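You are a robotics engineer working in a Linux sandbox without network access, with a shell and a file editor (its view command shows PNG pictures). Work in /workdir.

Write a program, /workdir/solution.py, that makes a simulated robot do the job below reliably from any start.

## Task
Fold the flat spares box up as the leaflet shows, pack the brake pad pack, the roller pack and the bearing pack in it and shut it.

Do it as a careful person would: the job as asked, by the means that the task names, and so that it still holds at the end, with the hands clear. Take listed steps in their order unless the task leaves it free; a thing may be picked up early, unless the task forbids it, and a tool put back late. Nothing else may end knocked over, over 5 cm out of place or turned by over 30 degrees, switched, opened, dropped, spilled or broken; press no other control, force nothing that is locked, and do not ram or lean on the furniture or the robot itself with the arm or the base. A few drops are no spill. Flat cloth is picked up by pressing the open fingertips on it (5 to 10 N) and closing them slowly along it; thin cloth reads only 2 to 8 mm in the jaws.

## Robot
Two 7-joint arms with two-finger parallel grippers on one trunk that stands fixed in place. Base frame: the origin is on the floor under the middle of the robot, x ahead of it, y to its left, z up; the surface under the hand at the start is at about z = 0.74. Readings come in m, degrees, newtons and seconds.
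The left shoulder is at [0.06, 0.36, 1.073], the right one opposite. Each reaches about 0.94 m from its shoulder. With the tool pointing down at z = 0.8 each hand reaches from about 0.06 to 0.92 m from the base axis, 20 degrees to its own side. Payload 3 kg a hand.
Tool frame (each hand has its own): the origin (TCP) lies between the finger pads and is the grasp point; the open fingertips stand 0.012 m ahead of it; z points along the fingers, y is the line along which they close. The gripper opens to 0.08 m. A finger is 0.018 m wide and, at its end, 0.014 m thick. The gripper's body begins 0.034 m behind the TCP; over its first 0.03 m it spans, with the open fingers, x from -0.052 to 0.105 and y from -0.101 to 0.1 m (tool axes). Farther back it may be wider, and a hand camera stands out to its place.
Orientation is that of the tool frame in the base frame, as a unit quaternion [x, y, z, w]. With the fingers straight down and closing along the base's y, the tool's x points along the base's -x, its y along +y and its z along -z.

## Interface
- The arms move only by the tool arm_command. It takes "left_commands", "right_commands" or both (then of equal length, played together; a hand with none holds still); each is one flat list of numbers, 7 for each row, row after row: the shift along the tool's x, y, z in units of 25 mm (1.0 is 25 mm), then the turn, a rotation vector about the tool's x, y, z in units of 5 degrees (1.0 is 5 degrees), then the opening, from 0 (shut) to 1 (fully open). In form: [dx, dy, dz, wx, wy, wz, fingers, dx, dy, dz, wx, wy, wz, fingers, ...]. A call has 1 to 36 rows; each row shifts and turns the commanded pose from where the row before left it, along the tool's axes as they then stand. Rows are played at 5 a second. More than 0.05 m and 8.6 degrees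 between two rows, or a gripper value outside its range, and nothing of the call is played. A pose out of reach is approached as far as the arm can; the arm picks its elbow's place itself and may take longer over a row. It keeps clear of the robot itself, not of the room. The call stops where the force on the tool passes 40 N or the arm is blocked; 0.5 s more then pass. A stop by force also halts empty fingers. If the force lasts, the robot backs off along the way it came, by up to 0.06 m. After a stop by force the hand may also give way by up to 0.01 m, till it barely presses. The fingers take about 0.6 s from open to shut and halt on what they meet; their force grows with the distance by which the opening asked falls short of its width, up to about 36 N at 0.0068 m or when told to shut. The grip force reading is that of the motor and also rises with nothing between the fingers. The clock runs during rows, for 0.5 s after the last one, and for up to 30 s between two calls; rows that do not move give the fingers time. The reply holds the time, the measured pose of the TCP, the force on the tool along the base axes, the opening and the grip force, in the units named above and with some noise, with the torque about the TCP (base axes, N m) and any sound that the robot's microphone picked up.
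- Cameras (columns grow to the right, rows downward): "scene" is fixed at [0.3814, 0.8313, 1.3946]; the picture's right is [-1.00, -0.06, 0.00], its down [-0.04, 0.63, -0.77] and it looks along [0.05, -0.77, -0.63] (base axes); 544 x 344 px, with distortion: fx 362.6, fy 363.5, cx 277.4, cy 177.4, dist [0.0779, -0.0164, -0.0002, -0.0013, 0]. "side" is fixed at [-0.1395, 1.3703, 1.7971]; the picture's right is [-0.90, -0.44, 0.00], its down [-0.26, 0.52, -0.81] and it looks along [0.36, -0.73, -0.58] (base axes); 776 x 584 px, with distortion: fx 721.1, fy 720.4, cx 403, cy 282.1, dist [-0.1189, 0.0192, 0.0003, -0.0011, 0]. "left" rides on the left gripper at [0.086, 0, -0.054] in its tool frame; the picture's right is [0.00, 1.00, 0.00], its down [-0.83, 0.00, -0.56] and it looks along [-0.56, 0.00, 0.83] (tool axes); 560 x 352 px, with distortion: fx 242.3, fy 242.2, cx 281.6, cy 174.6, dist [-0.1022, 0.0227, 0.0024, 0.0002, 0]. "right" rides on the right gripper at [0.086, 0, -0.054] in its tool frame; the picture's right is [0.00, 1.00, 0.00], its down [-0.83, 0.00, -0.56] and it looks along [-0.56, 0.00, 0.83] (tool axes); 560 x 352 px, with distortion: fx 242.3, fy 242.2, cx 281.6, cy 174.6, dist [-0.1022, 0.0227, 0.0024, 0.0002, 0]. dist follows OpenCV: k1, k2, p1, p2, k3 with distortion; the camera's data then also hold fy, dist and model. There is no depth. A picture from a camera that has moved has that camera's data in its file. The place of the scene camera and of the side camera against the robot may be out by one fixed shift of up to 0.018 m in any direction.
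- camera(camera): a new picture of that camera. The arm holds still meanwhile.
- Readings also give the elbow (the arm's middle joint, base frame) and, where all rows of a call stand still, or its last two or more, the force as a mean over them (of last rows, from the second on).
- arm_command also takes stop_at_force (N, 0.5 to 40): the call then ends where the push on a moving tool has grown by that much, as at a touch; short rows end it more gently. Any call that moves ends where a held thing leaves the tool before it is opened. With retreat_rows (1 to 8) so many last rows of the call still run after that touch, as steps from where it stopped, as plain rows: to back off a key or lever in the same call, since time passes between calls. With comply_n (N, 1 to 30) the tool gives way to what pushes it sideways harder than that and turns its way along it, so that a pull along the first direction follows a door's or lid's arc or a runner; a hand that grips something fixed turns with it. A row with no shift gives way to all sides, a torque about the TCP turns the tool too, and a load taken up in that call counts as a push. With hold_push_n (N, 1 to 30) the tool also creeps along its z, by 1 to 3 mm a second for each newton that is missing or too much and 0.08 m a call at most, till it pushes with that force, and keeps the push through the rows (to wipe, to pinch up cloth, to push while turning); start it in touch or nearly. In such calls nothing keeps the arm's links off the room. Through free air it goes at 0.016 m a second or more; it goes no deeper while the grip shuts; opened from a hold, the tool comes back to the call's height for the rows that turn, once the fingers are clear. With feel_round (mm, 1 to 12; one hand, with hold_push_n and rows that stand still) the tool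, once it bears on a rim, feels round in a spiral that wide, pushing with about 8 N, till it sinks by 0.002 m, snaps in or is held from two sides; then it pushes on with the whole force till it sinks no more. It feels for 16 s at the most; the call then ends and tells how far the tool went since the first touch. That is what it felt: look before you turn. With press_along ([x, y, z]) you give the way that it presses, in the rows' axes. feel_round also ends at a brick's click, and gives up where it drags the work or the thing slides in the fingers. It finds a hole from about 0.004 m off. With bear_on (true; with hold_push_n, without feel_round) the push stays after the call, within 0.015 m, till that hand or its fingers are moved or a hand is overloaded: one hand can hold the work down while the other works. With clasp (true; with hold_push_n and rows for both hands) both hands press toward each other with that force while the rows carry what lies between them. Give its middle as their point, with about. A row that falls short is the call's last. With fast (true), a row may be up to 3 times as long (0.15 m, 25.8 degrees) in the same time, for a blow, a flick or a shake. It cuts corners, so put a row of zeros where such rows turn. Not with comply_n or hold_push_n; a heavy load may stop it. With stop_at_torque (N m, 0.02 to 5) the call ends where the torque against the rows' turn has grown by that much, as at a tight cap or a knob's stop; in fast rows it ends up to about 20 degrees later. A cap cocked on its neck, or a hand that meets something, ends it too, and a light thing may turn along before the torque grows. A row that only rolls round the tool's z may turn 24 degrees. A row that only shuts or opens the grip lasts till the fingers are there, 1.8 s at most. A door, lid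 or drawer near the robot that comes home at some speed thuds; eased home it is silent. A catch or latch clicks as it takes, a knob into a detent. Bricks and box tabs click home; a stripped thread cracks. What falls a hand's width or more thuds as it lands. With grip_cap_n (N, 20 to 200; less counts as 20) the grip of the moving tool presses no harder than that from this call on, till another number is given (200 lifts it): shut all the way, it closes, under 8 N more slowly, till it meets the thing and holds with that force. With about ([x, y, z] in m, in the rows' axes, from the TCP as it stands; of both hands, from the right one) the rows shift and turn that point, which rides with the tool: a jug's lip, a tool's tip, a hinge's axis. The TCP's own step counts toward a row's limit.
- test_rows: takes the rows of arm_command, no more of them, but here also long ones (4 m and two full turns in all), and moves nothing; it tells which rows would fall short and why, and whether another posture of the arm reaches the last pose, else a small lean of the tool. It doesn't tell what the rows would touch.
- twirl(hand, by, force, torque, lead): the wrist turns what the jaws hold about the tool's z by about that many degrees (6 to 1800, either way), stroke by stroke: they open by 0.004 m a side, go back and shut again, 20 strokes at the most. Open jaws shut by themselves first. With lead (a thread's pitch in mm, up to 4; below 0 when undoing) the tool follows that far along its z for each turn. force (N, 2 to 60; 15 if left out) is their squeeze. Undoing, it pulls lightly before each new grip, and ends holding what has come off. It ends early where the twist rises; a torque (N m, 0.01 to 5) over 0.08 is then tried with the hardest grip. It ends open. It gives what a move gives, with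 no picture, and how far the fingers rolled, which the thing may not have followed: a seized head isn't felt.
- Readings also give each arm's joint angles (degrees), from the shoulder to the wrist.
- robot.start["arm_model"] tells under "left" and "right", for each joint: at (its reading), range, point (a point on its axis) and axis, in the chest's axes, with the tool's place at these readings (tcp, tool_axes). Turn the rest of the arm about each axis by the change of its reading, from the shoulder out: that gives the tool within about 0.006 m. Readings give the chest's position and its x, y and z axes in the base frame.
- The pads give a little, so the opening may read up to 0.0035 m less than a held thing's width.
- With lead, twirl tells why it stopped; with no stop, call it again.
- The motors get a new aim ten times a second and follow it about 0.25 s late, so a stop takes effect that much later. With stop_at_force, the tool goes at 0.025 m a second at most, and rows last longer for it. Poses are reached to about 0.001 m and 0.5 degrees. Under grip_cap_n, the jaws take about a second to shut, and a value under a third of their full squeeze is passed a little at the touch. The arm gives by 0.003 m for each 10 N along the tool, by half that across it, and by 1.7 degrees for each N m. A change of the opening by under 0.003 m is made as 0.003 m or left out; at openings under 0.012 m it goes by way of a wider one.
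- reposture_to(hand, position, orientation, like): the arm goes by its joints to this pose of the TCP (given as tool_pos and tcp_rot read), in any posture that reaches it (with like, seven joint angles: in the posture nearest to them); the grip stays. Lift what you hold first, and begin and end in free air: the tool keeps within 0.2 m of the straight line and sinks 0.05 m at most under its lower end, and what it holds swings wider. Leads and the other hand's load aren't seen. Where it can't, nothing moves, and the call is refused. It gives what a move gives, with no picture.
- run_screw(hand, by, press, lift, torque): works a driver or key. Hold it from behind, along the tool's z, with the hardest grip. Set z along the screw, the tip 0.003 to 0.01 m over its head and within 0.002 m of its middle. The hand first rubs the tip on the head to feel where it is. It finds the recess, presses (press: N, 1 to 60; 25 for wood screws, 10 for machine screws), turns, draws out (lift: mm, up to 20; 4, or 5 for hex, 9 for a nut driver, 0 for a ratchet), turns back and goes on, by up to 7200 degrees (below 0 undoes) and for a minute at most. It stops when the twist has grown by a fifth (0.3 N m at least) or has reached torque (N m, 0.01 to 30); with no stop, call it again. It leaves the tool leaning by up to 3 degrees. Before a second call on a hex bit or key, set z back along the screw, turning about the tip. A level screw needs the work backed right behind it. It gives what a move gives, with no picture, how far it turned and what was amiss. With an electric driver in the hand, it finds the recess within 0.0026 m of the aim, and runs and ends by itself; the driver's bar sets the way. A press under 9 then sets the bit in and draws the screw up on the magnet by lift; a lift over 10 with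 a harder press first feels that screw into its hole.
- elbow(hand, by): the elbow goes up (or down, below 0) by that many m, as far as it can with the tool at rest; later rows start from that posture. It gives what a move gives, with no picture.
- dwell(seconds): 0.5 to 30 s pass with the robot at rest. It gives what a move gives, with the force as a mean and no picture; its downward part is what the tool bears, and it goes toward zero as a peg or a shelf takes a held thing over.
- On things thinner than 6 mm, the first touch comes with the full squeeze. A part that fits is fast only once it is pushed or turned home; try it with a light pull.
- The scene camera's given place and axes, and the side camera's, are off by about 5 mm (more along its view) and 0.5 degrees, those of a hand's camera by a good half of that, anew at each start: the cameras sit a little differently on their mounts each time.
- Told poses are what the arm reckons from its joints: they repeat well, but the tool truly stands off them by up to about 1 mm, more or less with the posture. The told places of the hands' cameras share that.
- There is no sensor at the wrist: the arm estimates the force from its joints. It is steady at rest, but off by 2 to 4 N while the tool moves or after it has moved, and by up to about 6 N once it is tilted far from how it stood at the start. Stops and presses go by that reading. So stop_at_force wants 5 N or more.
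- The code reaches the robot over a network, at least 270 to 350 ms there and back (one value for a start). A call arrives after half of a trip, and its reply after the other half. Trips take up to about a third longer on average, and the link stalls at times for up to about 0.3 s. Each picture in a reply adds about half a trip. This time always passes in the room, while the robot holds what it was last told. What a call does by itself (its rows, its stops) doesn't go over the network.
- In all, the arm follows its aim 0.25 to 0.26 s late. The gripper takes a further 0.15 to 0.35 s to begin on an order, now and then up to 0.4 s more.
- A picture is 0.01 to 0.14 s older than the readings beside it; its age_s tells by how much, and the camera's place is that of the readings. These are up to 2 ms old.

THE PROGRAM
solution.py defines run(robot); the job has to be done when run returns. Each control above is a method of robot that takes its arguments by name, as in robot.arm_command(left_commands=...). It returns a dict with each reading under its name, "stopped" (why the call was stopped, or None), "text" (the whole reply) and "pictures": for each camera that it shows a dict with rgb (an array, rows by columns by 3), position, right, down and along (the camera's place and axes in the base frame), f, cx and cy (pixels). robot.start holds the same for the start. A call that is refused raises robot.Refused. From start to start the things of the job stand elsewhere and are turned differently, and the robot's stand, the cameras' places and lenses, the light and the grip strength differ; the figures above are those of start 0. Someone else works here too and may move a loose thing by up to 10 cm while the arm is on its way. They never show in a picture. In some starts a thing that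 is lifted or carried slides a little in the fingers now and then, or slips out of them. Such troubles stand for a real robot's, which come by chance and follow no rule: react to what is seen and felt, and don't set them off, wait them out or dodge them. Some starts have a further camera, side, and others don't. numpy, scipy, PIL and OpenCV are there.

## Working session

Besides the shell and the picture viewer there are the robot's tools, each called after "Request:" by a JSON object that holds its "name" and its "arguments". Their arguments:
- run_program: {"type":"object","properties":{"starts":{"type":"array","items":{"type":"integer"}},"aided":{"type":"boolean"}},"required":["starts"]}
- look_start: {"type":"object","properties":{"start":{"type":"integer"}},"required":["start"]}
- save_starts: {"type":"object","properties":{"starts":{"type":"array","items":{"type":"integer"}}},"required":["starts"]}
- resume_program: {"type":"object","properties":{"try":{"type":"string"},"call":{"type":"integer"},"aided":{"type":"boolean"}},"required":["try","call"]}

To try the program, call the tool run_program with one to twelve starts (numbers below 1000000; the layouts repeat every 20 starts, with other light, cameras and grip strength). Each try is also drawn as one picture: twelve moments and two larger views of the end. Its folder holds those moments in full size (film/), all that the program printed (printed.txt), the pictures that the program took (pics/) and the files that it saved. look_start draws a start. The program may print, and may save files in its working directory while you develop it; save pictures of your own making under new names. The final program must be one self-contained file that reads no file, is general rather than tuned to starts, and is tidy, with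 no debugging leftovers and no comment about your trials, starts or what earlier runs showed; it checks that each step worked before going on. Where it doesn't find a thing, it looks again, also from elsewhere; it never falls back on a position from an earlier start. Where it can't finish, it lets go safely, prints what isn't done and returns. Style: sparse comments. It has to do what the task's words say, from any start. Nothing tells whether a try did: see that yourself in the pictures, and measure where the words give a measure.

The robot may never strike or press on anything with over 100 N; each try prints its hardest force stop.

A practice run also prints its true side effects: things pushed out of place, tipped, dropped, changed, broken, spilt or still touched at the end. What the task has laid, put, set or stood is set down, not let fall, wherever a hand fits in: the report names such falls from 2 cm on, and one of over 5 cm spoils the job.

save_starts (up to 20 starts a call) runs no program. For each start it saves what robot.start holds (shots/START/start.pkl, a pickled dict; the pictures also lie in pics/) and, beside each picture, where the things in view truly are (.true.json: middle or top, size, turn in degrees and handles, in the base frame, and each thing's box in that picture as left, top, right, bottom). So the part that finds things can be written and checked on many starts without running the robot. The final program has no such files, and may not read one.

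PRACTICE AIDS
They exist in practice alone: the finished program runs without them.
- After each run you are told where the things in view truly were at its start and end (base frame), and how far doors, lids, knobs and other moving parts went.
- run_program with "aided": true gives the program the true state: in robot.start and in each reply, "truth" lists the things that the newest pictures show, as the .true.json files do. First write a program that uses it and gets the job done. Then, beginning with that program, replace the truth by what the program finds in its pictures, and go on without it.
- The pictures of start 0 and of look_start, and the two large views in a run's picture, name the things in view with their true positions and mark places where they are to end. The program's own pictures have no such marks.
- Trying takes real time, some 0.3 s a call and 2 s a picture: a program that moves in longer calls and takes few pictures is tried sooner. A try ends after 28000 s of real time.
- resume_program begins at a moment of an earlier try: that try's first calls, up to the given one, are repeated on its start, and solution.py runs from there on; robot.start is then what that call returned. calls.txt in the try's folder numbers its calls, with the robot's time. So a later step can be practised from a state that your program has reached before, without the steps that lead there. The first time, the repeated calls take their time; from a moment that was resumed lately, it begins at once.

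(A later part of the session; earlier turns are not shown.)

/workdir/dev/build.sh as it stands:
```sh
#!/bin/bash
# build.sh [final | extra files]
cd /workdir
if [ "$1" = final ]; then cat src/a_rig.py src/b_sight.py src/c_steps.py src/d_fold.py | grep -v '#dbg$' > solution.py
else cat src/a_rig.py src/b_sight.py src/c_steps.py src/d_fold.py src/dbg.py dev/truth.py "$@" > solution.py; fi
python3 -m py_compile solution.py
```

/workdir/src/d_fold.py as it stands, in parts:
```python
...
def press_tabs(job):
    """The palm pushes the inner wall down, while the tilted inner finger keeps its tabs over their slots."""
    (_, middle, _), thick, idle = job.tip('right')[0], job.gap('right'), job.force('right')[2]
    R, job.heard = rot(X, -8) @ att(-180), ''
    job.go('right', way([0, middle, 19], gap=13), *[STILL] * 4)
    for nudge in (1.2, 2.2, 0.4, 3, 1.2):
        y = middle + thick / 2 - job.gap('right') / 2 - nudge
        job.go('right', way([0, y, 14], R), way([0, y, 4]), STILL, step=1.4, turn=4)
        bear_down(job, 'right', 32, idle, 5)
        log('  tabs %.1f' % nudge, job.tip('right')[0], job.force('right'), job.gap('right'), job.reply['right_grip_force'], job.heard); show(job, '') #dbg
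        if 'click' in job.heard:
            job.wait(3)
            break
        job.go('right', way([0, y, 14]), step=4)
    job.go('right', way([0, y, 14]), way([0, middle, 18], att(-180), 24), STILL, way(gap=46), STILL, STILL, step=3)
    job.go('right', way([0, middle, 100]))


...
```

```bash
cd /workdir && sed -i 's/for nudge in (1.2, 2.2, 0.4, 3, 1.2):/for nudge in (1.2, 2.2, 3.2, 4.2, 0.4, 5.2):/' src/d_fold.py && dev/build.sh final && diff dev/final_092.py solution.py | grep -c '^>' && grep -n "nudge in" solution.py && cp solution.py dev/final_097.py
```

```text
9
1302:    for nudge in (1.2, 2.2, 3.2, 4.2, 0.4, 5.2):
```

Request:
{"name": "run_program", "arguments": {"starts": [120,121,122,123,124,125,126,127,128,129]}}

```text
start 120: the program ran to its end; ended at 947 s after 438 calls; force stops 0; side effects: none; picture: runs/097_start120/film.png
truly, at the start (base frame, m): flat spares box middle [0.424, 0.101, 0.741], turned 28.0 degrees; brake pad pack middle [0.5, -0.187, 0.75], turned 162.0 degrees; flat spares box inside top [0.424, 0.102, 0.743], turned 28.0 degrees; roller pack middle [0.398, -0.166, 0.75], turned -122.0 degrees; bearing pack middle [0.308, -0.127, 0.749], turned -135.0 degrees; leaflet middle [0.738, 0.221, 0.873], turned -100.0 degrees; flat spares box right front ear middle [0.582, 0.057, 0.741], turned to -0.0 degrees (shut 90.0, open 0.0); flat spares box right side middle [0.528, 0.157, 0.741], turned to 0.0 degrees (shut 90.0, open 0.0); flat spares box right back ear middle [0.475, 0.256, 0.741], turned to 0.0 degrees (shut 90.0, open 0.0); flat spares box front wall middle [0.478, 0.001, 0.741], turned to -0.0 degrees (shut 90.0, open 0.0); flat spares box wall top middle [0.492, -0.025, 0.741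], turned to -0.0 degrees (shut 90.0, open 0.0); flat spares box inner wall middle [0.506, -0.051, 0.741], turned to -0.0 degrees (shut 90.0, open 0.0); flat spares box back wall middle [0.371, 0.2, 0.741], turned to -0.0 degrees (shut 90.0, open 0.0); flat spares box right lid wing middle [0.413, 0.35, 0.741], turned to 0.0 degrees (shut 90.0, open 0.0)
truly, at the end (base frame, m): flat spares box middle [0.48, 0.009, 0.741], turned 8.0 degrees; brake pad pack middle [0.51, -0.009, 0.753], turned -82.0 degrees; flat spares box inside top [0.479, 0.011, 0.743], turned 8.0 degrees; roller pack middle [0.442, -0.012, 0.753], turned -172.0 degrees; bearing pack middle [0.474, 0.058, 0.752], turned -82.0 degrees; flat spares box wall top middle [0.492, -0.073, 0.795], turned to 89.4 degrees (shut 90.0, open 0.0); flat spares box front wall middle [0.492, -0.076, 0.768], turned to 89.5 degrees (shut 90.0, open 0.0); flat spares box inner wall middle [0.491, -0.07, 0.768], turned to 91.1 degrees (shut 90.0, open 0.0); flat spares box lid flap middle [0.49, -0.065, 0.769], turned to 85.0 degrees (shut 90.0, open 0.0); flat spares box left front ear middle [0.43, -0.082, 0.768], turned to 89.6 degrees (shut 90.0, open 0.0); flat spares box right front ear middle [0.553, -0.064, 0.768], turned to 89.6 degrees (shut 90.0, open 0.0); flat spares box lid middle [0.479, 0.017, 0.793], turned to 93.4 degrees (shut 90.0, open 0.0); flat spares box left lid wing middle [0.393, 0.001, 0.772], turned to 90.1 degrees (shut 90.0, open 0.0); flat spares box right lid wing middle [0.566, 0.026, 0.772], turned to 88.7 degrees (shut 90.0, open 0.0); flat spares box left side middle [0.389, -0.004, 0.768], turned to 89.5 degrees (shut 90.0, open 0.0); flat spares box right side middle [0.57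, 0.023, 0.768], turned to 89.5 degrees (shut 90.0, open 0.0)
truly, parts that move: flat spares box right front ear turns from 90 (shut) to 0 (open) degrees: -0 at the start, -63.6 to 138.9 on the way, 89.6 at the end; flat spares box right side turns from 90 (shut) to 0 (open) degrees: 0 at the start, 0 to 156.3 on the way, 89.5 at the end; flat spares box right back ear turns from 90 (shut) to 0 (open) degrees: 0 at the start, -61.7 to 157.8 on the way, 89.5 at the end; flat spares box front wall turns from 90 (shut) to 0 (open) degrees: -0 at the start, -0.1 to 91.1 on the way, 89.5 at the end; flat spares box wall top turns from 90 (shut) to 0 (open) degrees: -0 at the start, -1.2 to 90.3 on the way, 89.4 at the end; flat spares box inner wall turns from 90 (shut) to 0 (open) degrees: -0 at the start, -0.9 to 120.8 on the way, 91.1 at the end; flat spares box back wall turns from 90 (shut) to 0 (open) degrees: -0 at the start, -0.4 to 90.5 on the way, 87.7 at the end; flat spares box right lid wing turns from 90 (shut) to 0 (open) degrees: 0 at the start, 0 to 150 on the way, 88.7 at the end
The box is folded, packed and shut.

start 121: the program ran to its end; ended at 1038 s after 459 calls; force stops 1, the hardest at 40 N; side effects: none; picture: runs/097_start121/film.png
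truly, at the start (base frame, m): flat spares box middle [0.468, 0.262, 0.741], turned -5.0 degrees; brake pad pack middle [0.381, -0.174, 0.75], turned 15.0 degrees; flat spares box inside top [0.468, 0.263, 0.743], turned -5.0 degrees; roller pack middle [0.529, -0.141, 0.75], turned -27.0 degrees; bearing pack middle [0.407, -0.078, 0.749], turned 32.0 degrees; flat spares box right side middle [0.586, 0.251, 0.741], turned to 0.0 degrees (shut 90.0, open 0.0); flat spares box front wall middle [0.458, 0.149, 0.741], turned to -0.0 degrees (shut 90.0, open 0.0); leaflet middle [0.751, 0.251, 0.873], turned -102.0 degrees; flat spares box right front ear middle [0.575, 0.139, 0.741], turned to -0.0 degrees (shut 90.0, open 0.0); flat spares box wall top middle [0.455, 0.119, 0.741], turned to -0.0 degrees (shut 90.0, open 0.0); flat spares box back wall middle [0.478, 0.374, 0.741], turned to -0.0 degrees (shut 90.0, open 0.0); flat spares box inner wall middle [0.452, 0.09, 0.741], turned to -0.0 degrees (shut 90.0, open 0.0); flat spares box left side middle [0.35, 0.272, 0.741], turned to 0.0 degrees (shut 90.0, open 0.0); flat spares box right back ear middle [0.596, 0.363, 0.741], turned to 0.0 degrees (shut 90.0, open 0.0); flat spares box left front ear middle [0.34, 0.16, 0.741], turned to -0.0 degrees (shut 90.0, open 0.0); flat spares box left back ear middle [0.361, 0.384, 0.741], turned to 0.0 degrees (shut 90.0, open 0.0)
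truly, at the end (base frame, m): flat spares box middle [0.48, 0.009, 0.741], turned 8.0 degrees; brake pad pack middle [0.512, -0.015, 0.753], turned 98.0 degrees; flat spares box inside top [0.48, 0.01, 0.743], turned 8.0 degrees; roller pack middle [0.443, -0.014, 0.753], turned -173.0 degrees; bearing pack middle [0.474, 0.055, 0.752], turned 98.0 degrees; flat spares box wall top middle [0.492, -0.074, 0.795], turned to 87.0 degrees (shut 90.0, open 0.0); flat spares box front wall middle [0.493, -0.077, 0.768], turned to 89.5 degrees (shut 90.0, open 0.0); flat spares box inner wall middle [0.492, -0.071, 0.769], turned to 93.4 degrees (shut 90.0, open 0.0); flat spares box lid flap middle [0.491, -0.066, 0.771], turned to 85.5 degrees (shut 90.0, open 0.0); flat spares box left front ear middle [0.43, -0.083, 0.768], turned to 89.6 degrees (shut 90.0, open 0.0); flat spares box right front ear middle [0.554, -0.065, 0.768], turned to 89.6 degrees (shut 90.0, open 0.0); flat spares box lid middle [0.479, 0.016, 0.794], turned to 93.0 degrees (shut 90.0, open 0.0); flat spares box left lid wing middle [0.394, 0.0, 0.773], turned to 91.2 degrees (shut 90.0, open 0.0); flat spares box right lid wing middle [0.566, 0.025, 0.773], turned to 89.6 degrees (shut 90.0, open 0.0); flat spares box left side middle [0.389, -0.004, 0.768], turned to 89.4 degrees (shut 90.0, open 0.0); flat spares box right side middle [0.571, 0.022, 0.768], turned to 89.4 degrees (shut 90.0, open 0.0)
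truly, parts that move: flat spares box right side turns from 90 (shut) to 0 (open) degrees: 0 at the start, 0 to 156.4 on the way, 89.4 at the end; flat spares box front wall turns from 90 (shut) to 0 (open) degrees: -0 at the start, -0 to 91.1 on the way, 89.5 at the end; flat spares box right front ear turns from 90 (shut) to 0 (open) degrees: -0 at the start, -64 to 138.3 on the way, 89.6 at the end; flat spares box wall top turns from 90 (shut) to 0 (open) degrees: -0 at the start, -0.3 to 87.3 on the way, 87 at the end; flat spares box back wall turns from 90 (shut) to 0 (open) degrees: -0 at the start, -0.5 to 90.5 on the way, 87.7 at the end; flat spares box inner wall turns from 90 (shut) to 0 (open) degrees: -0 at the start, -0.9 to 121.2 on the way, 93.4 at the end; flat spares box left side turns from 90 (shut) to 0 (open) degrees: 0 at the start, 0 to 158.1 on the way, 89.4 at the end; flat spares box right back ear turns from 90 (shut) to 0 (open) degrees: 0 at the start, -61.3 to 157.7 on the way, 89.7 at the end
Not done yet: slide the blank within reach of both hands (stopped in row 36 (left hand): the force on the tool passed its limit at 40 N (the readings are from after the stop); the commanded pose is now the measured one).
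Not done yet: slide the blank within reach of both hands (left hand out of reach, approached as far as the arm can).
The box is folded, packed and shut.

start 122: the program ran to its end; ended at 925 s after 421 calls; force stops 0; side effects: none; picture: runs/097_start122/film.png
truly, at the start (base frame, m): flat spares box middle [0.449, 0.109, 0.741], turned -1.0 degrees; brake pad pack middle [0.438, -0.238, 0.75], turned -107.0 degrees; flat spares box inside top [0.449, 0.111, 0.743], turned -1.0 degrees; roller pack middle [0.619, -0.097, 0.75], turned -83.0 degrees; bearing pack middle [0.553, -0.288, 0.749], turned -136.0 degrees; flat spares box back wall middle [0.45, 0.223, 0.741], turned to -0.0 degrees (shut 90.0, open 0.0); flat spares box right back ear middle [0.568, 0.221, 0.741], turned to 0.0 degrees (shut 90.0, open 0.0); flat spares box right side middle [0.568, 0.108, 0.741], turned to 0.0 degrees (shut 90.0, open 0.0); flat spares box lid middle [0.451, 0.331, 0.741], turned to 0.0 degrees (shut 90.0, open 0.0); flat spares box right lid wing middle [0.559, 0.333, 0.741], turned to 0.0 degrees (shut 90.0, open 0.0); flat spares box left back ear middle [0.332, 0.223, 0.741], turned to 0.0 degrees (shut 90.0, open 0.0); flat spares box left side middle [0.331, 0.11, 0.741], turned to 0.0 degrees (shut 90.0, open 0.0); flat spares box inner wall middle [0.448, -0.063, 0.741], turned to -0.0 degrees (shut 90.0, open 0.0); flat spares box left lid wing middle [0.344, 0.335, 0.741], turned to 0.0 degrees (shut 90.0, open 0.0); flat spares box right front ear middle [0.566, -0.004, 0.741], turned to -0.0 degrees (shut 90.0, open 0.0); flat spares box front wall middle [0.448, -0.004, 0.741], turned to -0.0 degrees (shut 90.0, open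 0.0)
truly, at the end (base frame, m): flat spares box middle [0.479, 0.012, 0.741], turned 8.0 degrees; brake pad pack middle [0.51, -0.009, 0.753], turned -82.0 degrees; flat spares box inside top [0.479, 0.014, 0.743], turned 8.0 degrees; roller pack middle [0.439, -0.009, 0.753], turned -172.0 degrees; bearing pack middle [0.473, 0.06, 0.752], turned -82.0 degrees; flat spares box wall top middle [0.491, -0.07, 0.795], turned to 90.1 degrees (shut 90.0, open 0.0); flat spares box front wall middle [0.491, -0.074, 0.768], turned to 89.5 degrees (shut 90.0, open 0.0); flat spares box lid flap middle [0.49, -0.063, 0.771], turned to 85.5 degrees (shut 90.0, open 0.0); flat spares box inner wall middle [0.49, -0.067, 0.768], turned to 90.3 degrees (shut 90.0, open 0.0); flat spares box left front ear middle [0.429, -0.079, 0.768], turned to 89.6 degrees (shut 90.0, open 0.0); flat spares box right front ear middle [0.553, -0.062, 0.768], turned to 89.6 degrees (shut 90.0, open 0.0); flat spares box lid middle [0.478, 0.019, 0.794], turned to 93.0 degrees (shut 90.0, open 0.0); flat spares box left lid wing middle [0.393, 0.004, 0.773], turned to 90.7 degrees (shut 90.0, open 0.0); flat spares box right lid wing middle [0.565, 0.028, 0.773], turned to 90.2 degrees (shut 90.0, open 0.0); flat spares box left side middle [0.388, 0.0, 0.768], turned to 89.5 degrees (shut 90.0, open 0.0); flat spares box right side middle [0.57, 0.025, 0.768], turned to 89.5 degrees (shut 90.0, open 0.0)
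truly, parts that move: flat spares box back wall turns from 90 (shut) to 0 (open) degrees: -0 at the start, -0.3 to 90.5 on the way, 87.6 at the end; flat spares box right back ear turns from 90 (shut) to 0 (open) degrees: 0 at the start, -62.2 to 156.9 on the way, 89.5 at the end; flat spares box right side turns from 90 (shut) to 0 (open) degrees: 0 at the start, 0 to 156.4 on the way, 89.5 at the end; flat spares box lid turns from 90 (shut) to 0 (open) degrees: 0 at the start, -1.2 to 93 on the way, 93 at the end; flat spares box right lid wing turns from 90 (shut) to 0 (open) degrees: 0 at the start, 0 to 152.8 on the way, 90.2 at the end; flat spares box left back ear turns from 90 (shut) to 0 (open) degrees: 0 at the start, -66.5 to 157.6 on the way, 89.5 at the end; flat spares box left side turns from 90 (shut) to 0 (open) degrees: 0 at the start, 0 to 157.2 on the way, 89.5 at the end; flat spares box inner wall turns from 90 (shut) to 0 (open) degrees: -0 at the start, -1 to 121 on the way, 90.3 at the end
The box is folded, packed and shut.

start 123: the program ran to its end; ended at 964 s after 429 calls; force stops 1, the hardest at 40 N; side effects: none; picture: runs/097_start123/film.png
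truly, at the start (base frame, m): flat spares box middle [0.412, 0.055, 0.741], turned 7.0 degrees; brake pad pack middle [0.333, -0.18, 0.75], turned 125.0 degrees; flat spares box inside top [0.411, 0.057, 0.743], turned 7.0 degrees; roller pack middle [0.462, -0.253, 0.75], turned 105.0 degrees; bearing pack middle [0.593, -0.128, 0.749], turned 89.0 degrees; flat spares box right back ear middle [0.514, 0.182, 0.741], turned to 0.0 degrees (shut 90.0, open 0.0); flat spares box right side middle [0.529, 0.071, 0.741], turned to 0.0 degrees (shut 90.0, open 0.0); flat spares box back wall middle [0.397, 0.168, 0.741], turned to -0.0 degrees (shut 90.0, open 0.0); flat spares box right lid wing middle [0.489, 0.292, 0.741], turned to 0.0 degrees (shut 90.0, open 0.0); flat spares box right front ear middle [0.543, -0.041, 0.741], turned to -0.0 degrees (shut 90.0, open 0.0); leaflet middle [0.751, 0.285, 0.873], turned -78.0 degrees; flat spares box lid middle [0.383, 0.275, 0.741], turned to 0.0 degrees (shut 90.0, open 0.0); flat spares box front wall middle [0.426, -0.057, 0.741], turned to -0.0 degrees (shut 90.0, open 0.0); flat spares box wall top middle [0.43, -0.087, 0.741], turned to -0.0 degrees (shut 90.0, open 0.0); flat spares box left back ear middle [0.28, 0.152, 0.741], turned to 0.0 degrees (shut 90.0, open 0.0); flat spares box left side middle [0.294, 0.04, 0.741], turned to 0.0 degrees (shut 90.0, open 0.0)
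truly, at the end (base frame, m): flat spares box middle [0.481, 0.011, 0.741], turned 8.0 degrees; brake pad pack middle [0.513, -0.009, 0.753], turned 99.0 degrees; flat spares box inside top [0.481, 0.013, 0.743], turned 8.0 degrees; roller pack middle [0.444, -0.011, 0.753], turned 9.0 degrees; bearing pack middle [0.475, 0.057, 0.752], turned 98.0 degrees; flat spares box wall top middle [0.493, -0.071, 0.795], turned to 89.5 degrees (shut 90.0, open 0.0); flat spares box front wall middle [0.494, -0.075, 0.768], turned to 89.5 degrees (shut 90.0, open 0.0); flat spares box lid flap middle [0.492, -0.064, 0.771], turned to 85.5 degrees (shut 90.0, open 0.0); flat spares box inner wall middle [0.493, -0.068, 0.768], turned to 91.0 degrees (shut 90.0, open 0.0); flat spares box right front ear middle [0.555, -0.062, 0.768], turned to 89.6 degrees (shut 90.0, open 0.0); flat spares box left front ear middle [0.432, -0.08, 0.768], turned to 89.6 degrees (shut 90.0, open 0.0); flat spares box lid middle [0.48, 0.018, 0.794], turned to 93.0 degrees (shut 90.0, open 0.0); flat spares box left lid wing middle [0.395, 0.002, 0.773], turned to 91.0 degrees (shut 90.0, open 0.0); flat spares box right lid wing middle [0.567, 0.028, 0.773], turned to 88.9 degrees (shut 90.0, open 0.0); flat spares box right side middle [0.572, 0.024, 0.768], turned to 89.4 degrees (shut 90.0, open 0.0); flat spares box left side middle [0.39, -0.002, 0.768], turned to 89.4 degrees (shut 90.0, open 0.0)
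truly, parts that move: flat spares box right back ear turns from 90 (shut) to 0 (open) degrees: 0 at the start, -61 to 159.9 on the way, 89.5 at the end; flat spares box right side turns from 90 (shut) to 0 (open) degrees: 0 at the start, 0 to 156.1 on the way, 89.4 at the end; flat spares box back wall turns from 90 (shut) to 0 (open) degrees: -0 at the start, -0.8 to 90.5 on the way, 87.6 at the end; flat spares box right lid wing turns from 90 (shut) to 0 (open) degrees: 0 at the start, 0 to 150.1 on the way, 88.9 at the end; flat spares box right front ear turns from 90 (shut) to 0 (open) degrees: -0 at the start, -62.9 to 138.5 on the way, 89.6 at the end; flat spares box lid turns from 90 (shut) to 0 (open) degrees: 0 at the start, -1.1 to 93 on the way, 93 at the end; flat spares box front wall turns from 90 (shut) to 0 (open) degrees: -0 at the start, -0 to 91.1 on the way, 89.5 at the end; flat spares box wall top turns from 90 (shut) to 0 (open) degrees: -0 at the start, -0.9 to 91.5 on the way, 89.5 at the end
Not done yet: slide the blank within reach of both hands (stopped in row 4 (right hand): the force on the tool passed its limit at 40 N (the readings are from after the stop); the commanded pose is now the measured one).
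The box is folded, packed and shut.

start 124: the program ran to its end; ended at 971 s after 436 calls; force stops 1, the hardest at 40 N; side effects: none; picture: runs/097_start124/film.png
truly, at the start (base frame, m): flat spares box middle [0.491, 0.104, 0.741], turned -5.0 degrees; brake pad pack middle [0.353, -0.164, 0.75], turned 145.0 degrees; flat spares box inside top [0.491, 0.106, 0.743], turned -5.0 degrees; roller pack middle [0.376, -0.283, 0.75], turned -162.0 degrees; bearing pack middle [0.473, -0.189, 0.749], turned -166.0 degrees; leaflet middle [0.776, 0.161, 0.873], turned -98.0 degrees; flat spares box right side middle [0.608, 0.094, 0.741], turned to 0.0 degrees (shut 90.0, open 0.0); flat spares box right back ear middle [0.618, 0.206, 0.741], turned to 0.0 degrees (shut 90.0, open 0.0); flat spares box right front ear middle [0.598, -0.018, 0.741], turned to -0.0 degrees (shut 90.0, open 0.0); flat spares box back wall middle [0.501, 0.217, 0.741], turned to -0.0 degrees (shut 90.0, open 0.0); flat spares box right lid wing middle [0.618, 0.319, 0.741], turned to 0.0 degrees (shut 90.0, open 0.0); flat spares box front wall middle [0.48, -0.008, 0.741], turned to -0.0 degrees (shut 90.0, open 0.0); flat spares box lid middle [0.511, 0.325, 0.741], turned to 0.0 degrees (shut 90.0, open 0.0); flat spares box wall top middle [0.478, -0.038, 0.741], turned to -0.0 degrees (shut 90.0, open 0.0); flat spares box inner wall middle [0.475, -0.067, 0.741], turned to -0.0 degrees (shut 90.0, open 0.0); flat spares box left side middle [0.373, 0.115, 0.741], turned to 0.0 degrees (shut 90.0, open 0.0)
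truly, at the end (base frame, m): flat spares box middle [0.481, 0.007, 0.741], turned 8.0 degrees; brake pad pack middle [0.512, -0.015, 0.753], turned 98.0 degrees; flat spares box inside top [0.481, 0.008, 0.743], turned 8.0 degrees; roller pack middle [0.442, -0.016, 0.753], turned -171.0 degrees; bearing pack middle [0.475, 0.053, 0.752], turned -172.0 degrees; flat spares box wall top middle [0.494, -0.076, 0.794], turned to 90.6 degrees (shut 90.0, open 0.0); flat spares box front wall middle [0.494, -0.079, 0.768], turned to 89.5 degrees (shut 90.0, open 0.0); flat spares box lid flap middle [0.493, -0.068, 0.771], turned to 85.6 degrees (shut 90.0, open 0.0); flat spares box inner wall middle [0.493, -0.073, 0.768], turned to 89.9 degrees (shut 90.0, open 0.0); flat spares box left front ear middle [0.432, -0.085, 0.768], turned to 89.6 degrees (shut 90.0, open 0.0); flat spares box right front ear middle [0.555, -0.067, 0.768], turned to 89.6 degrees (shut 90.0, open 0.0); flat spares box lid middle [0.48, 0.014, 0.794], turned to 92.9 degrees (shut 90.0, open 0.0); flat spares box left lid wing middle [0.395, -0.002, 0.773], turned to 89.4 degrees (shut 90.0, open 0.0); flat spares box right lid wing middle [0.567, 0.023, 0.773], turned to 89.6 degrees (shut 90.0, open 0.0); flat spares box left side middle [0.391, -0.007, 0.768], turned to 89.4 degrees (shut 90.0, open 0.0); flat spares box right side middle [0.572, 0.02, 0.768], turned to 89.4 degrees (shut 90.0, open 0.0)
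truly, parts that move: flat spares box right side turns from 90 (shut) to 0 (open) degrees: 0 at the start, 0 to 156.3 on the way, 89.4 at the end; flat spares box right back ear turns from 90 (shut) to 0 (open) degrees: 0 at the start, -61.3 to 160.1 on the way, 89.5 at the end; flat spares box right front ear turns from 90 (shut) to 0 (open) degrees: -0 at the start, -63.7 to 141.2 on the way, 89.6 at the end; flat spares box back wall turns from 90 (shut) to 0 (open) degrees: -0 at the start, -0.4 to 90.5 on the way, 87.6 at the end; flat spares box right lid wing turns from 90 (shut) to 0 (open) degrees: 0 at the start, 0 to 151.8 on the way, 89.6 at the end; flat spares box front wall turns from 90 (shut) to 0 (open) degrees: -0 at the start, -0.1 to 91.1 on the way, 89.5 at the end; flat spares box lid turns from 90 (shut) to 0 (open) degrees: 0 at the start, -1.2 to 93 on the way, 92.9 at the end; flat spares box wall top turns from 90 (shut) to 0 (open) degrees: -0 at the start, -0.2 to 92.1 on the way, 90.6 at the end
Not done yet: fold in the front ears (stopped in row 7 (right hand): the force on the tool passed its limit at 40 N (the readings are from after the stop); the commanded pose is now the measured one).
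The box is folded, packed and shut.

start 125: the program ran to its end; ended at 1045 s after 482 calls; force stops 1, the hardest at 40 N; side effects: none; picture: runs/097_start125/film.png
truly, at the start (base frame, m): flat spares box middle [0.439, 0.104, 0.741], turned -6.0 degrees; brake pad pack middle [0.663, -0.103, 0.75], turned 98.0 degrees; flat spares box inside top [0.439, 0.106, 0.743], turned -6.0 degrees; roller pack middle [0.383, -0.188, 0.75], turned -46.0 degrees; bearing pack middle [0.543, -0.196, 0.749], turned 156.0 degrees; leaflet middle [0.721, 0.184, 0.873], turned -87.0 degrees; flat spares box right back ear middle [0.568, 0.204, 0.741], turned to 0.0 degrees (shut 90.0, open 0.0); flat spares box right side middle [0.557, 0.092, 0.741], turned to 0.0 degrees (shut 90.0, open 0.0); flat spares box right lid wing middle [0.569, 0.317, 0.741], turned to 0.0 degrees (shut 90.0, open 0.0); flat spares box back wall middle [0.451, 0.217, 0.741], turned to -0.0 degrees (shut 90.0, open 0.0); flat spares box right front ear middle [0.545, -0.02, 0.741], turned to -0.0 degrees (shut 90.0, open 0.0); flat spares box lid middle [0.461, 0.324, 0.741], turned to 0.0 degrees (shut 90.0, open 0.0); flat spares box inner wall middle [0.422, -0.068, 0.741], turned to -0.0 degrees (shut 90.0, open 0.0); flat spares box front wall middle [0.428, -0.009, 0.741], turned to -0.0 degrees (shut 90.0, open 0.0); flat spares box wall top middle [0.425, -0.038, 0.741], turned to -0.0 degrees (shut 90.0, open 0.0); flat spares box left back ear middle [0.333, 0.228, 0.741], turned to 0.0 degrees (shut 90.0, open 0.0)
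truly, at the end (base frame, m): flat spares box middle [0.482, 0.012, 0.741], turned 8.0 degrees; brake pad pack middle [0.513, -0.011, 0.753], turned 98.0 degrees; flat spares box inside top [0.482, 0.014, 0.743], turned 8.0 degrees; roller pack middle [0.444, -0.01, 0.753], turned -173.0 degrees; bearing pack middle [0.477, 0.057, 0.752], turned -172.0 degrees; flat spares box wall top middle [0.494, -0.071, 0.795], turned to 89.9 degrees (shut 90.0, open 0.0); flat spares box front wall middle [0.494, -0.074, 0.768], turned to 89.5 degrees (shut 90.0, open 0.0); flat spares box inner wall middle [0.493, -0.068, 0.768], turned to 90.5 degrees (shut 90.0, open 0.0); flat spares box lid flap middle [0.493, -0.063, 0.771], turned to 85.6 degrees (shut 90.0, open 0.0); flat spares box left front ear middle [0.432, -0.079, 0.768], turned to 89.6 degrees (shut 90.0, open 0.0); flat spares box right front ear middle [0.556, -0.062, 0.768], turned to 89.6 degrees (shut 90.0, open 0.0); flat spares box lid middle [0.481, 0.019, 0.794], turned to 93.0 degrees (shut 90.0, open 0.0); flat spares box left lid wing middle [0.396, 0.004, 0.773], turned to 90.2 degrees (shut 90.0, open 0.0); flat spares box right lid wing middle [0.568, 0.028, 0.773], turned to 89.2 degrees (shut 90.0, open 0.0); flat spares box left side middle [0.391, -0.001, 0.768], turned to 89.4 degrees (shut 90.0, open 0.0); flat spares box right side middle [0.573, 0.025, 0.768], turned to 89.4 degrees (shut 90.0, open 0.0)
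truly, parts that move: flat spares box right back ear turns from 90 (shut) to 0 (open) degrees: 0 at the start, -61.7 to 156.2 on the way, 89.6 at the end; flat spares box right side turns from 90 (shut) to 0 (open) degrees: 0 at the start, 0 to 156.3 on the way, 89.4 at the end; flat spares box right lid wing turns from 90 (shut) to 0 (open) degrees: 0 at the start, 0 to 151.2 on the way, 89.2 at the end; flat spares box back wall turns from 90 (shut) to 0 (open) degrees: -0 at the start, -3.9 to 90.5 on the way, 87.6 at the end; flat spares box right front ear turns from 90 (shut) to 0 (open) degrees: -0 at the start, -63.5 to 137.3 on the way, 89.6 at the end; flat spares box lid turns from 90 (shut) to 0 (open) degrees: 0 at the start, -1.2 to 93.1 on the way, 93 at the end; flat spares box inner wall turns from 90 (shut) to 0 (open) degrees: -0 at the start, -0.9 to 120.7 on the way, 90.5 at the end; flat spares box front wall turns from 90 (shut) to 0 (open) degrees: -0 at the start, -0.1 to 91.2 on the way, 89.5 at the end
Not done yet: move the roller pack out of the way (the roller pack is not in the fingers).
Not done yet: fold in the back ears (stopped in row 12 (right hand): the force on the tool passed its limit at 40 N (the readings are from after the stop); the commanded pose is now the measured one).
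Not done yet: pack the brake pad pack (the brake pad pack is not in the fingers).
The box is folded, packed and shut.

start 126: the program ran to its end; ended at 960 s after 427 calls; force stops 0; side effects: none; picture: runs/097_start126/film.png
truly, at the start (base frame, m): flat spares box middle [0.466, 0.101, 0.741], turned -1.0 degrees; brake pad pack middle [0.499, -0.216, 0.75], turned 54.0 degrees; flat spares box inside top [0.466, 0.102, 0.743], turned -1.0 degrees; roller pack middle [0.345, -0.142, 0.75], turned -88.0 degrees; bearing pack middle [0.258, -0.203, 0.749], turned -64.0 degrees; flat spares box right back ear middle [0.587, 0.211, 0.741], turned to 0.0 degrees (shut 90.0, open 0.0); leaflet middle [0.79, 0.177, 0.873], turned -87.0 degrees; flat spares box right side middle [0.584, 0.098, 0.741], turned to 0.0 degrees (shut 90.0, open 0.0); flat spares box back wall middle [0.469, 0.214, 0.741], turned to -0.0 degrees (shut 90.0, open 0.0); flat spares box right lid wing middle [0.579, 0.323, 0.741], turned to 0.0 degrees (shut 90.0, open 0.0); flat spares box lid middle [0.471, 0.322, 0.741], turned to 0.0 degrees (shut 90.0, open 0.0); flat spares box right front ear middle [0.582, -0.014, 0.741], turned to -0.0 degrees (shut 90.0, open 0.0); flat spares box left back ear middle [0.351, 0.216, 0.741], turned to 0.0 degrees (shut 90.0, open 0.0); flat spares box front wall middle [0.464, -0.013, 0.741], turned to -0.0 degrees (shut 90.0, open 0.0); flat spares box lid flap middle [0.473, 0.425, 0.741], turned to 0.0 degrees (shut 90.0, open 0.0); flat spares box left side middle [0.348, 0.103, 0.741], turned to 0.0 degrees (shut 90.0, open 0.0)
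truly, at the end (base frame, m): flat spares box middle [0.481, 0.012, 0.741], turned 8.0 degrees; brake pad pack middle [0.513, -0.011, 0.753], turned 98.0 degrees; flat spares box inside top [0.481, 0.014, 0.743], turned 8.0 degrees; roller pack middle [0.444, -0.009, 0.753], turned -172.0 degrees; bearing pack middle [0.476, 0.059, 0.752], turned 8.0 degrees; flat spares box wall top middle [0.493, -0.071, 0.795], turned to 84.8 degrees (shut 90.0, open 0.0); flat spares box front wall middle [0.493, -0.074, 0.768], turned to 89.5 degrees (shut 90.0, open 0.0); flat spares box inner wall middle [0.492, -0.068, 0.769], turned to 95.3 degrees (shut 90.0, open 0.0); flat spares box lid flap middle [0.492, -0.063, 0.77], turned to 85.5 degrees (shut 90.0, open 0.0); flat spares box left front ear middle [0.431, -0.079, 0.768], turned to 89.6 degrees (shut 90.0, open 0.0); flat spares box right front ear middle [0.554, -0.062, 0.768], turned to 89.6 degrees (shut 90.0, open 0.0); flat spares box lid middle [0.48, 0.019, 0.793], turned to 93.2 degrees (shut 90.0, open 0.0); flat spares box left lid wing middle [0.395, 0.004, 0.773], turned to 90.3 degrees (shut 90.0, open 0.0); flat spares box right lid wing middle [0.567, 0.028, 0.773], turned to 89.1 degrees (shut 90.0, open 0.0); flat spares box left side middle [0.39, -0.001, 0.768], turned to 89.4 degrees (shut 90.0, open 0.0); flat spares box right side middle [0.572, 0.024, 0.768], turned to 89.4 degrees (shut 90.0, open 0.0)
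truly, parts that move: flat spares box right back ear turns from 90 (shut) to 0 (open) degrees: 0 at the start, -61.6 to 155.7 on the way, 89.7 at the end; flat spares box right side turns from 90 (shut) to 0 (open) degrees: 0 at the start, 0 to 156.1 on the way, 89.4 at the end; flat spares box back wall turns from 90 (shut) to 0 (open) degrees: -0 at the start, -0.5 to 90.5 on the way, 87.7 at the end; flat spares box right lid wing turns from 90 (shut) to 0 (open) degrees: 0 at the start, 0 to 150.6 on the way, 89.1 at the end; flat spares box lid turns from 90 (shut) to 0 (open) degrees: 0 at the start, -1.2 to 93.3 on the way, 93.2 at the end; flat spares box right front ear turns from 90 (shut) to 0 (open) degrees: -0 at the start, -62.9 to 138.6 on the way, 89.6 at the end; flat spares box left back ear turns from 90 (shut) to 0 (open) degrees: 0 at the start, -70.1 to 157.4 on the way, 89.7 at the end; flat spares box front wall turns from 90 (shut) to 0 (open) degrees: -0 at the start, -0 to 91.1 on the way, 89.5 at the end
The box is folded, packed and shut.

start 127: the program ran to its end; ended at 1092 s after 481 calls; force stops 0; side effects: none; picture: runs/097_start127/film.png
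truly, at the start (base frame, m): flat spares box middle [0.466, 0.185, 0.741], turned -32.0 degrees; brake pad pack middle [0.454, -0.246, 0.75], turned 30.0 degrees; flat spares box inside top [0.467, 0.186, 0.743], turned -32.0 degrees; roller pack middle [0.372, -0.147, 0.75], turned -93.0 degrees; bearing pack middle [0.587, -0.13, 0.749], turned 125.0 degrees; flat spares box right back ear middle [0.626, 0.217, 0.741], turned to 0.0 degrees (shut 90.0, open 0.0); flat spares box right lid wing middle [0.677, 0.318, 0.741], turned to 0.0 degrees (shut 90.0, open 0.0); flat spares box back wall middle [0.527, 0.281, 0.741], turned to -0.0 degrees (shut 90.0, open 0.0); flat spares box lid middle [0.584, 0.372, 0.741], turned to 0.0 degrees (shut 90.0, open 0.0); flat spares box right side middle [0.566, 0.122, 0.741], turned to 0.0 degrees (shut 90.0, open 0.0); leaflet middle [0.835, 0.12, 0.873], turned -85.0 degrees; flat spares box lid flap middle [0.639, 0.46, 0.741], turned to 0.0 degrees (shut 90.0, open 0.0); flat spares box left lid wing middle [0.495, 0.433, 0.741], turned to 0.0 degrees (shut 90.0, open 0.0); flat spares box left back ear middle [0.426, 0.343, 0.741], turned to 0.0 degrees (shut 90.0, open 0.0); flat spares box left side middle [0.366, 0.248, 0.741], turned to 0.0 degrees (shut 90.0, open 0.0); flat spares box right front ear middle [0.506, 0.027, 0.741], turned to -0.0 degrees (shut 90.0, open 0.0)
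truly, at the end (base frame, m): flat spares box middle [0.482, 0.009, 0.741], turned 8.0 degrees; brake pad pack middle [0.512, -0.011, 0.753], turned 98.0 degrees; flat spares box inside top [0.482, 0.011, 0.743], turned 8.0 degrees; roller pack middle [0.442, -0.014, 0.753], turned -172.0 degrees; bearing pack middle [0.476, 0.055, 0.752], turned -172.0 degrees; flat spares box wall top middle [0.494, -0.073, 0.794], turned to 91.4 degrees (shut 90.0, open 0.0); flat spares box front wall middle [0.494, -0.077, 0.768], turned to 89.5 degrees (shut 90.0, open 0.0); flat spares box lid flap middle [0.493, -0.066, 0.771], turned to 85.7 degrees (shut 90.0, open 0.0); flat spares box inner wall middle [0.493, -0.07, 0.768], turned to 89.0 degrees (shut 90.0, open 0.0); flat spares box left front ear middle [0.432, -0.082, 0.768], turned to 89.6 degrees (shut 90.0, open 0.0); flat spares box right front ear middle [0.556, -0.065, 0.768], turned to 89.6 degrees (shut 90.0, open 0.0); flat spares box lid middle [0.481, 0.016, 0.794], turned to 92.9 degrees (shut 90.0, open 0.0); flat spares box left lid wing middle [0.395, 0.001, 0.773], turned to 90.1 degrees (shut 90.0, open 0.0); flat spares box right lid wing middle [0.568, 0.025, 0.773], turned to 89.4 degrees (shut 90.0, open 0.0); flat spares box left side middle [0.391, -0.003, 0.768], turned to 89.6 degrees (shut 90.0, open 0.0); flat spares box right side middle [0.573, 0.022, 0.768], turned to 89.6 degrees (shut 90.0, open 0.0)
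truly, parts that move: flat spares box right back ear turns from 90 (shut) to 0 (open) degrees: 0 at the start, -62.2 to 158.1 on the way, 89.5 at the end; flat spares box right lid wing turns from 90 (shut) to 0 (open) degrees: 0 at the start, 0 to 151.2 on the way, 89.4 at the end; flat spares box back wall turns from 90 (shut) to 0 (open) degrees: -0 at the start, -0.6 to 90.5 on the way, 87.6 at the end; flat spares box lid turns from 90 (shut) to 0 (open) degrees: 0 at the start, -1.1 to 93 on the way, 92.9 at the end; flat spares box right side turns from 90 (shut) to 0 (open) degrees: 0 at the start, 0 to 156.4 on the way, 89.6 at the end; flat spares box lid flap turns from 90 (shut) to 0 (open) degrees: 0 at the start, -0.1 to 112.4 on the way, 85.7 at the end; flat spares box left lid wing turns from 90 (shut) to 0 (open) degrees: 0 at the start, 0 to 152.5 on the way, 90.1 at the end; flat spares box left back ear turns from 90 (shut) to 0 (open) degrees: 0 at the start, -67.3 to 158.8 on the way, 89.5 at the end
Not done yet: slide the blank within reach of both hands.
Not done yet: lock the inner wall.
The box is folded, packed and shut.

start 128: the program ran to its end; ended at 1016 s after 455 calls; force stops 0; side effects: none; picture: runs/097_start128/film.png
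truly, at the start (base frame, m): flat spares box middle [0.433, 0.325, 0.741], turned -14.0 degrees; brake pad pack middle [0.382, -0.042, 0.75], turned -139.0 degrees; flat spares box inside top [0.434, 0.327, 0.743], turned -14.0 degrees; roller pack middle [0.515, -0.186, 0.75], turned -29.0 degrees; bearing pack middle [0.544, 0.027, 0.749], turned 91.0 degrees; flat spares box back wall middle [0.46, 0.435, 0.741], turned to -0.0 degrees (shut 90.0, open 0.0); flat spares box left back ear middle [0.346, 0.463, 0.741], turned to 0.0 degrees (shut 90.0, open 0.0); flat spares box left side middle [0.318, 0.353, 0.741], turned to 0.0 degrees (shut 90.0, open 0.0); flat spares box right back ear middle [0.575, 0.406, 0.741], turned to 0.0 degrees (shut 90.0, open 0.0); flat spares box lid middle [0.486, 0.54, 0.741], turned to 0.0 degrees (shut 90.0, open 0.0); flat spares box right side middle [0.548, 0.296, 0.741], turned to 0.0 degrees (shut 90.0, open 0.0); flat spares box left lid wing middle [0.383, 0.569, 0.741], turned to 0.0 degrees (shut 90.0, open 0.0); flat spares box front wall middle [0.406, 0.215, 0.741], turned to -0.0 degrees (shut 90.0, open 0.0); flat spares box left front ear middle [0.292, 0.244, 0.741], turned to -0.0 degrees (shut 90.0, open 0.0); flat spares box wall top middle [0.399, 0.186, 0.741], turned to -0.0 degrees (shut 90.0, open 0.0); flat spares box right lid wing middle [0.592, 0.517, 0.741], turned to 0.0 degrees (shut 90.0, open 0.0)
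truly, at the end (base frame, m): flat spares box middle [0.481, 0.009, 0.741], turned 8.0 degrees; brake pad pack middle [0.513, -0.014, 0.753], turned -82.0 degrees; flat spares box inside top [0.481, 0.01, 0.743], turned 8.0 degrees; roller pack middle [0.444, -0.014, 0.753], turned -172.0 degrees; bearing pack middle [0.476, 0.056, 0.752], turned 98.0 degrees; flat spares box wall top middle [0.493, -0.074, 0.794], turned to 90.6 degrees (shut 90.0, open 0.0); flat spares box front wall middle [0.493, -0.077, 0.768], turned to 89.5 degrees (shut 90.0, open 0.0); flat spares box inner wall middle [0.492, -0.071, 0.768], turned to 89.9 degrees (shut 90.0, open 0.0); flat spares box lid flap middle [0.492, -0.066, 0.769], turned to 84.9 degrees (shut 90.0, open 0.0); flat spares box left front ear middle [0.431, -0.082, 0.768], turned to 89.6 degrees (shut 90.0, open 0.0); flat spares box right front ear middle [0.555, -0.065, 0.768], turned to 89.6 degrees (shut 90.0, open 0.0); flat spares box lid middle [0.48, 0.016, 0.793], turned to 93.6 degrees (shut 90.0, open 0.0); flat spares box left lid wing middle [0.395, 0.001, 0.772], turned to 90.9 degrees (shut 90.0, open 0.0); flat spares box right lid wing middle [0.567, 0.025, 0.772], turned to 88.8 degrees (shut 90.0, open 0.0); flat spares box left side middle [0.391, -0.004, 0.768], turned to 89.6 degrees (shut 90.0, open 0.0); flat spares box right side middle [0.572, 0.021, 0.768], turned to 89.6 degrees (shut 90.0, open 0.0)
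truly, parts that move: flat spares box back wall turns from 90 (shut) to 0 (open) degrees: -0 at the start, -0.4 to 90.5 on the way, 87.7 at the end; flat spares box left back ear turns from 90 (shut) to 0 (open) degrees: 0 at the start, -68.5 to 156.7 on the way, 89.5 at the end; flat spares box left side turns from 90 (shut) to 0 (open) degrees: 0 at the start, 0 to 157.8 on the way, 89.6 at the end; flat spares box right back ear turns from 90 (shut) to 0 (open) degrees: 0 at the start, -61.8 to 157.5 on the way, 89.5 at the end; flat spares box lid turns from 90 (shut) to 0 (open) degrees: 0 at the start, -1.1 to 93.6 on the way, 93.6 at the end; flat spares box right side turns from 90 (shut) to 0 (open) degrees: 0 at the start, 0 to 156.2 on the way, 89.6 at the end; flat spares box left lid wing turns from 90 (shut) to 0 (open) degrees: 0 at the start, 0 to 154.2 on the way, 90.9 at the end; flat spares box front wall turns from 90 (shut) to 0 (open) degrees: -0 at the start, -0 to 91.1 on the way, 89.5 at the end
Not done yet: slide the blank within reach of both hands.
The box is folded, packed and shut.

start 129: the program ran to its end; ended at 1019 s after 453 calls; force stops 1, the hardest at 40 N; side effects: none; picture: runs/097_start129/film.png
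truly, at the start (base frame, m): flat spares box middle [0.503, 0.165, 0.741], turned -19.0 degrees; brake pad pack middle [0.49, -0.122, 0.75], turned -41.0 degrees; flat spares box inside top [0.504, 0.167, 0.743], turned -19.0 degrees; roller pack middle [0.671, -0.195, 0.75], turned -165.0 degrees; bearing pack middle [0.681, -0.019, 0.749], turned -18.0 degrees; flat spares box inner wall middle [0.447, 0.002, 0.741], turned to -0.0 degrees (shut 90.0, open 0.0); flat spares box back wall middle [0.54, 0.272, 0.741], turned to -0.0 degrees (shut 90.0, open 0.0); flat spares box right front ear middle [0.578, 0.02, 0.741], turned to -0.0 degrees (shut 90.0, open 0.0); flat spares box left side middle [0.392, 0.204, 0.741], turned to 0.0 degrees (shut 90.0, open 0.0); flat spares box wall top middle [0.457, 0.03, 0.741], turned to -0.0 degrees (shut 90.0, open 0.0); flat spares box left back ear middle [0.429, 0.31, 0.741], turned to 0.0 degrees (shut 90.0, open 0.0); flat spares box right side middle [0.615, 0.126, 0.741], turned to 0.0 degrees (shut 90.0, open 0.0); flat spares box front wall middle [0.467, 0.058, 0.741], turned to -0.0 degrees (shut 90.0, open 0.0); flat spares box right back ear middle [0.652, 0.233, 0.741], turned to 0.0 degrees (shut 90.0, open 0.0); flat spares box left front ear middle [0.355, 0.097, 0.741], turned to -0.0 degrees (shut 90.0, open 0.0); flat spares box lid middle [0.576, 0.374, 0.741], turned to 0.0 degrees (shut 90.0, open 0.0)
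truly, at the end (base frame, m): flat spares box middle [0.484, 0.008, 0.741], turned 8.0 degrees; brake pad pack middle [0.514, -0.015, 0.753], turned -82.0 degrees; flat spares box inside top [0.484, 0.009, 0.743], turned 8.0 degrees; roller pack middle [0.444, -0.014, 0.753], turned -172.0 degrees; bearing pack middle [0.477, 0.055, 0.752], turned 7.0 degrees; flat spares box wall top middle [0.495, -0.075, 0.794], turned to 90.5 degrees (shut 90.0, open 0.0); flat spares box front wall middle [0.496, -0.078, 0.768], turned to 89.5 degrees (shut 90.0, open 0.0); flat spares box inner wall middle [0.495, -0.072, 0.768], turned to 89.8 degrees (shut 90.0, open 0.0); flat spares box lid flap middle [0.494, -0.067, 0.77], turned to 85.5 degrees (shut 90.0, open 0.0); flat spares box left front ear middle [0.434, -0.083, 0.768], turned to 89.6 degrees (shut 90.0, open 0.0); flat spares box right front ear middle [0.557, -0.067, 0.768], turned to 89.6 degrees (shut 90.0, open 0.0); flat spares box lid middle [0.483, 0.015, 0.793], turned to 93.1 degrees (shut 90.0, open 0.0); flat spares box left lid wing middle [0.398, 0.0, 0.773], turned to 90.4 degrees (shut 90.0, open 0.0); flat spares box right lid wing middle [0.57, 0.023, 0.773], turned to 89.0 degrees (shut 90.0, open 0.0); flat spares box left side middle [0.393, -0.005, 0.768], turned to 89.4 degrees (shut 90.0, open 0.0); flat spares box right side middle [0.575, 0.02, 0.768], turned to 89.4 degrees (shut 90.0, open 0.0)
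truly, parts that move: flat spares box inner wall turns from 90 (shut) to 0 (open) degrees: -0 at the start, -0.8 to 120.7 on the way, 89.8 at the end; flat spares box back wall turns from 90 (shut) to 0 (open) degrees: -0 at the start, -0.4 to 90.5 on the way, 87.7 at the end; flat spares box right front ear turns from 90 (shut) to 0 (open) degrees: -0 at the start, -63.1 to 138.4 on the way, 89.6 at the end; flat spares box left side turns from 90 (shut) to 0 (open) degrees: 0 at the start, 0 to 158 on the way, 89.4 at the end; flat spares box wall top turns from 90 (shut) to 0 (open) degrees: -0 at the start, -1.1 to 91.2 on the way, 90.5 at the end; flat spares box left back ear turns from 90 (shut) to 0 (open) degrees: 0 at the start, -68.9 to 159.4 on the way, 89.5 at the end; flat spares box right side turns from 90 (shut) to 0 (open) degrees: 0 at the start, 0 to 156.1 on the way, 89.4 at the end; flat spares box front wall turns from 90 (shut) to 0 (open) degrees: -0 at the start, -0.1 to 91.1 on the way, 89.5 at the end
Not done yet: slide the blank within reach of both hands.
Not done yet: fold up the flap (stopped in row 3 (left hand): the force on the tool passed its limit at 40 N (the readings are from after the stop); the commanded pose is now the measured one).
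The box is folded, packed and shut.
```

View /workdir/runs/097_start126/film.png

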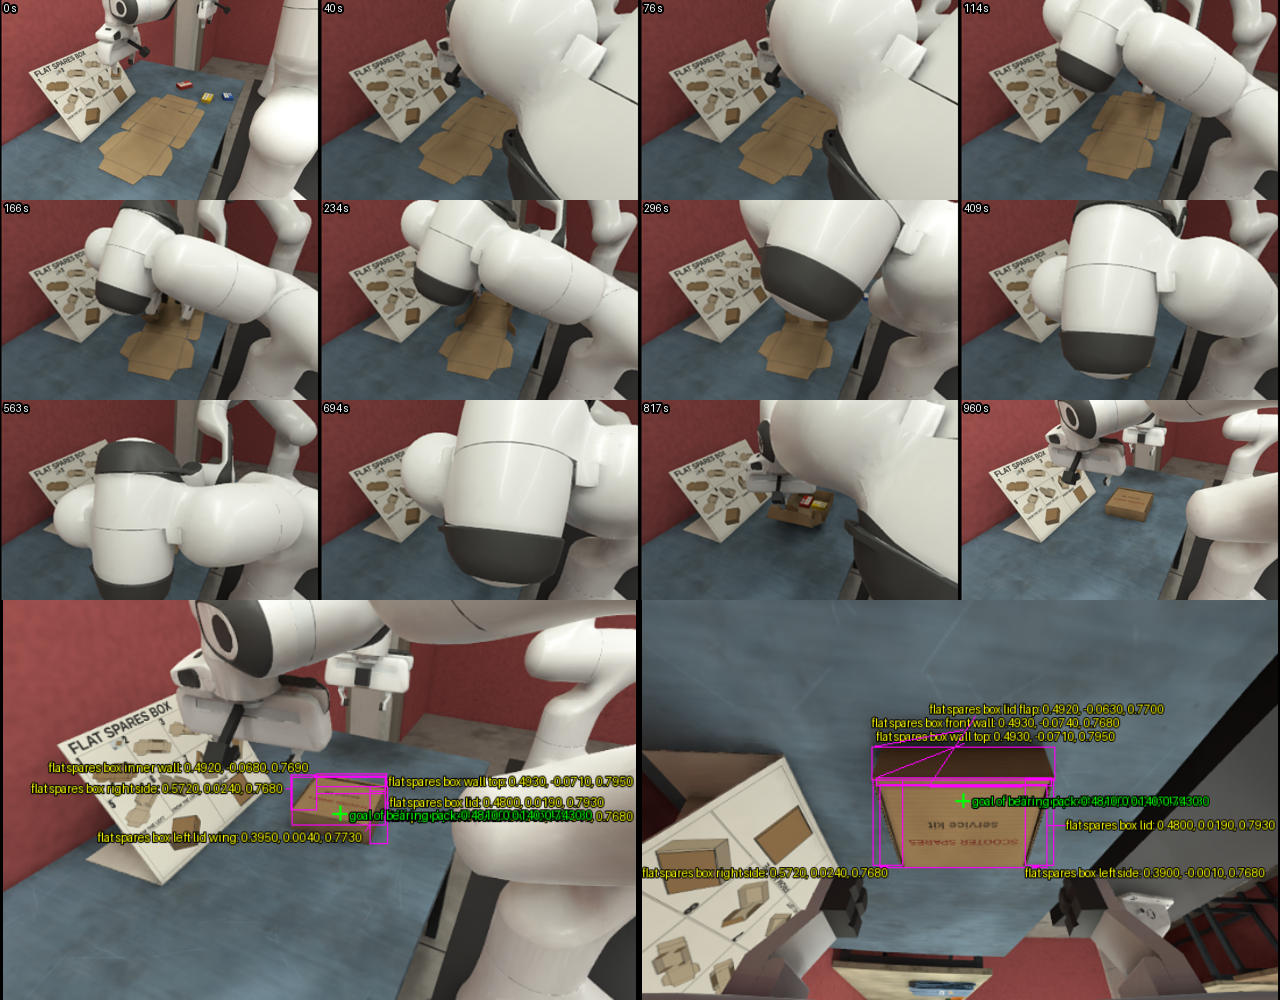

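```bash
cd /workdir; ls runs/097_start124; grep -h -i -B3 -A2 "stop" runs/097_start12[13459]/calls.txt | cut -c1-200 | head -60
```

```text
calls.txt
film
film.png
pics
printed.txt
solution.py
```

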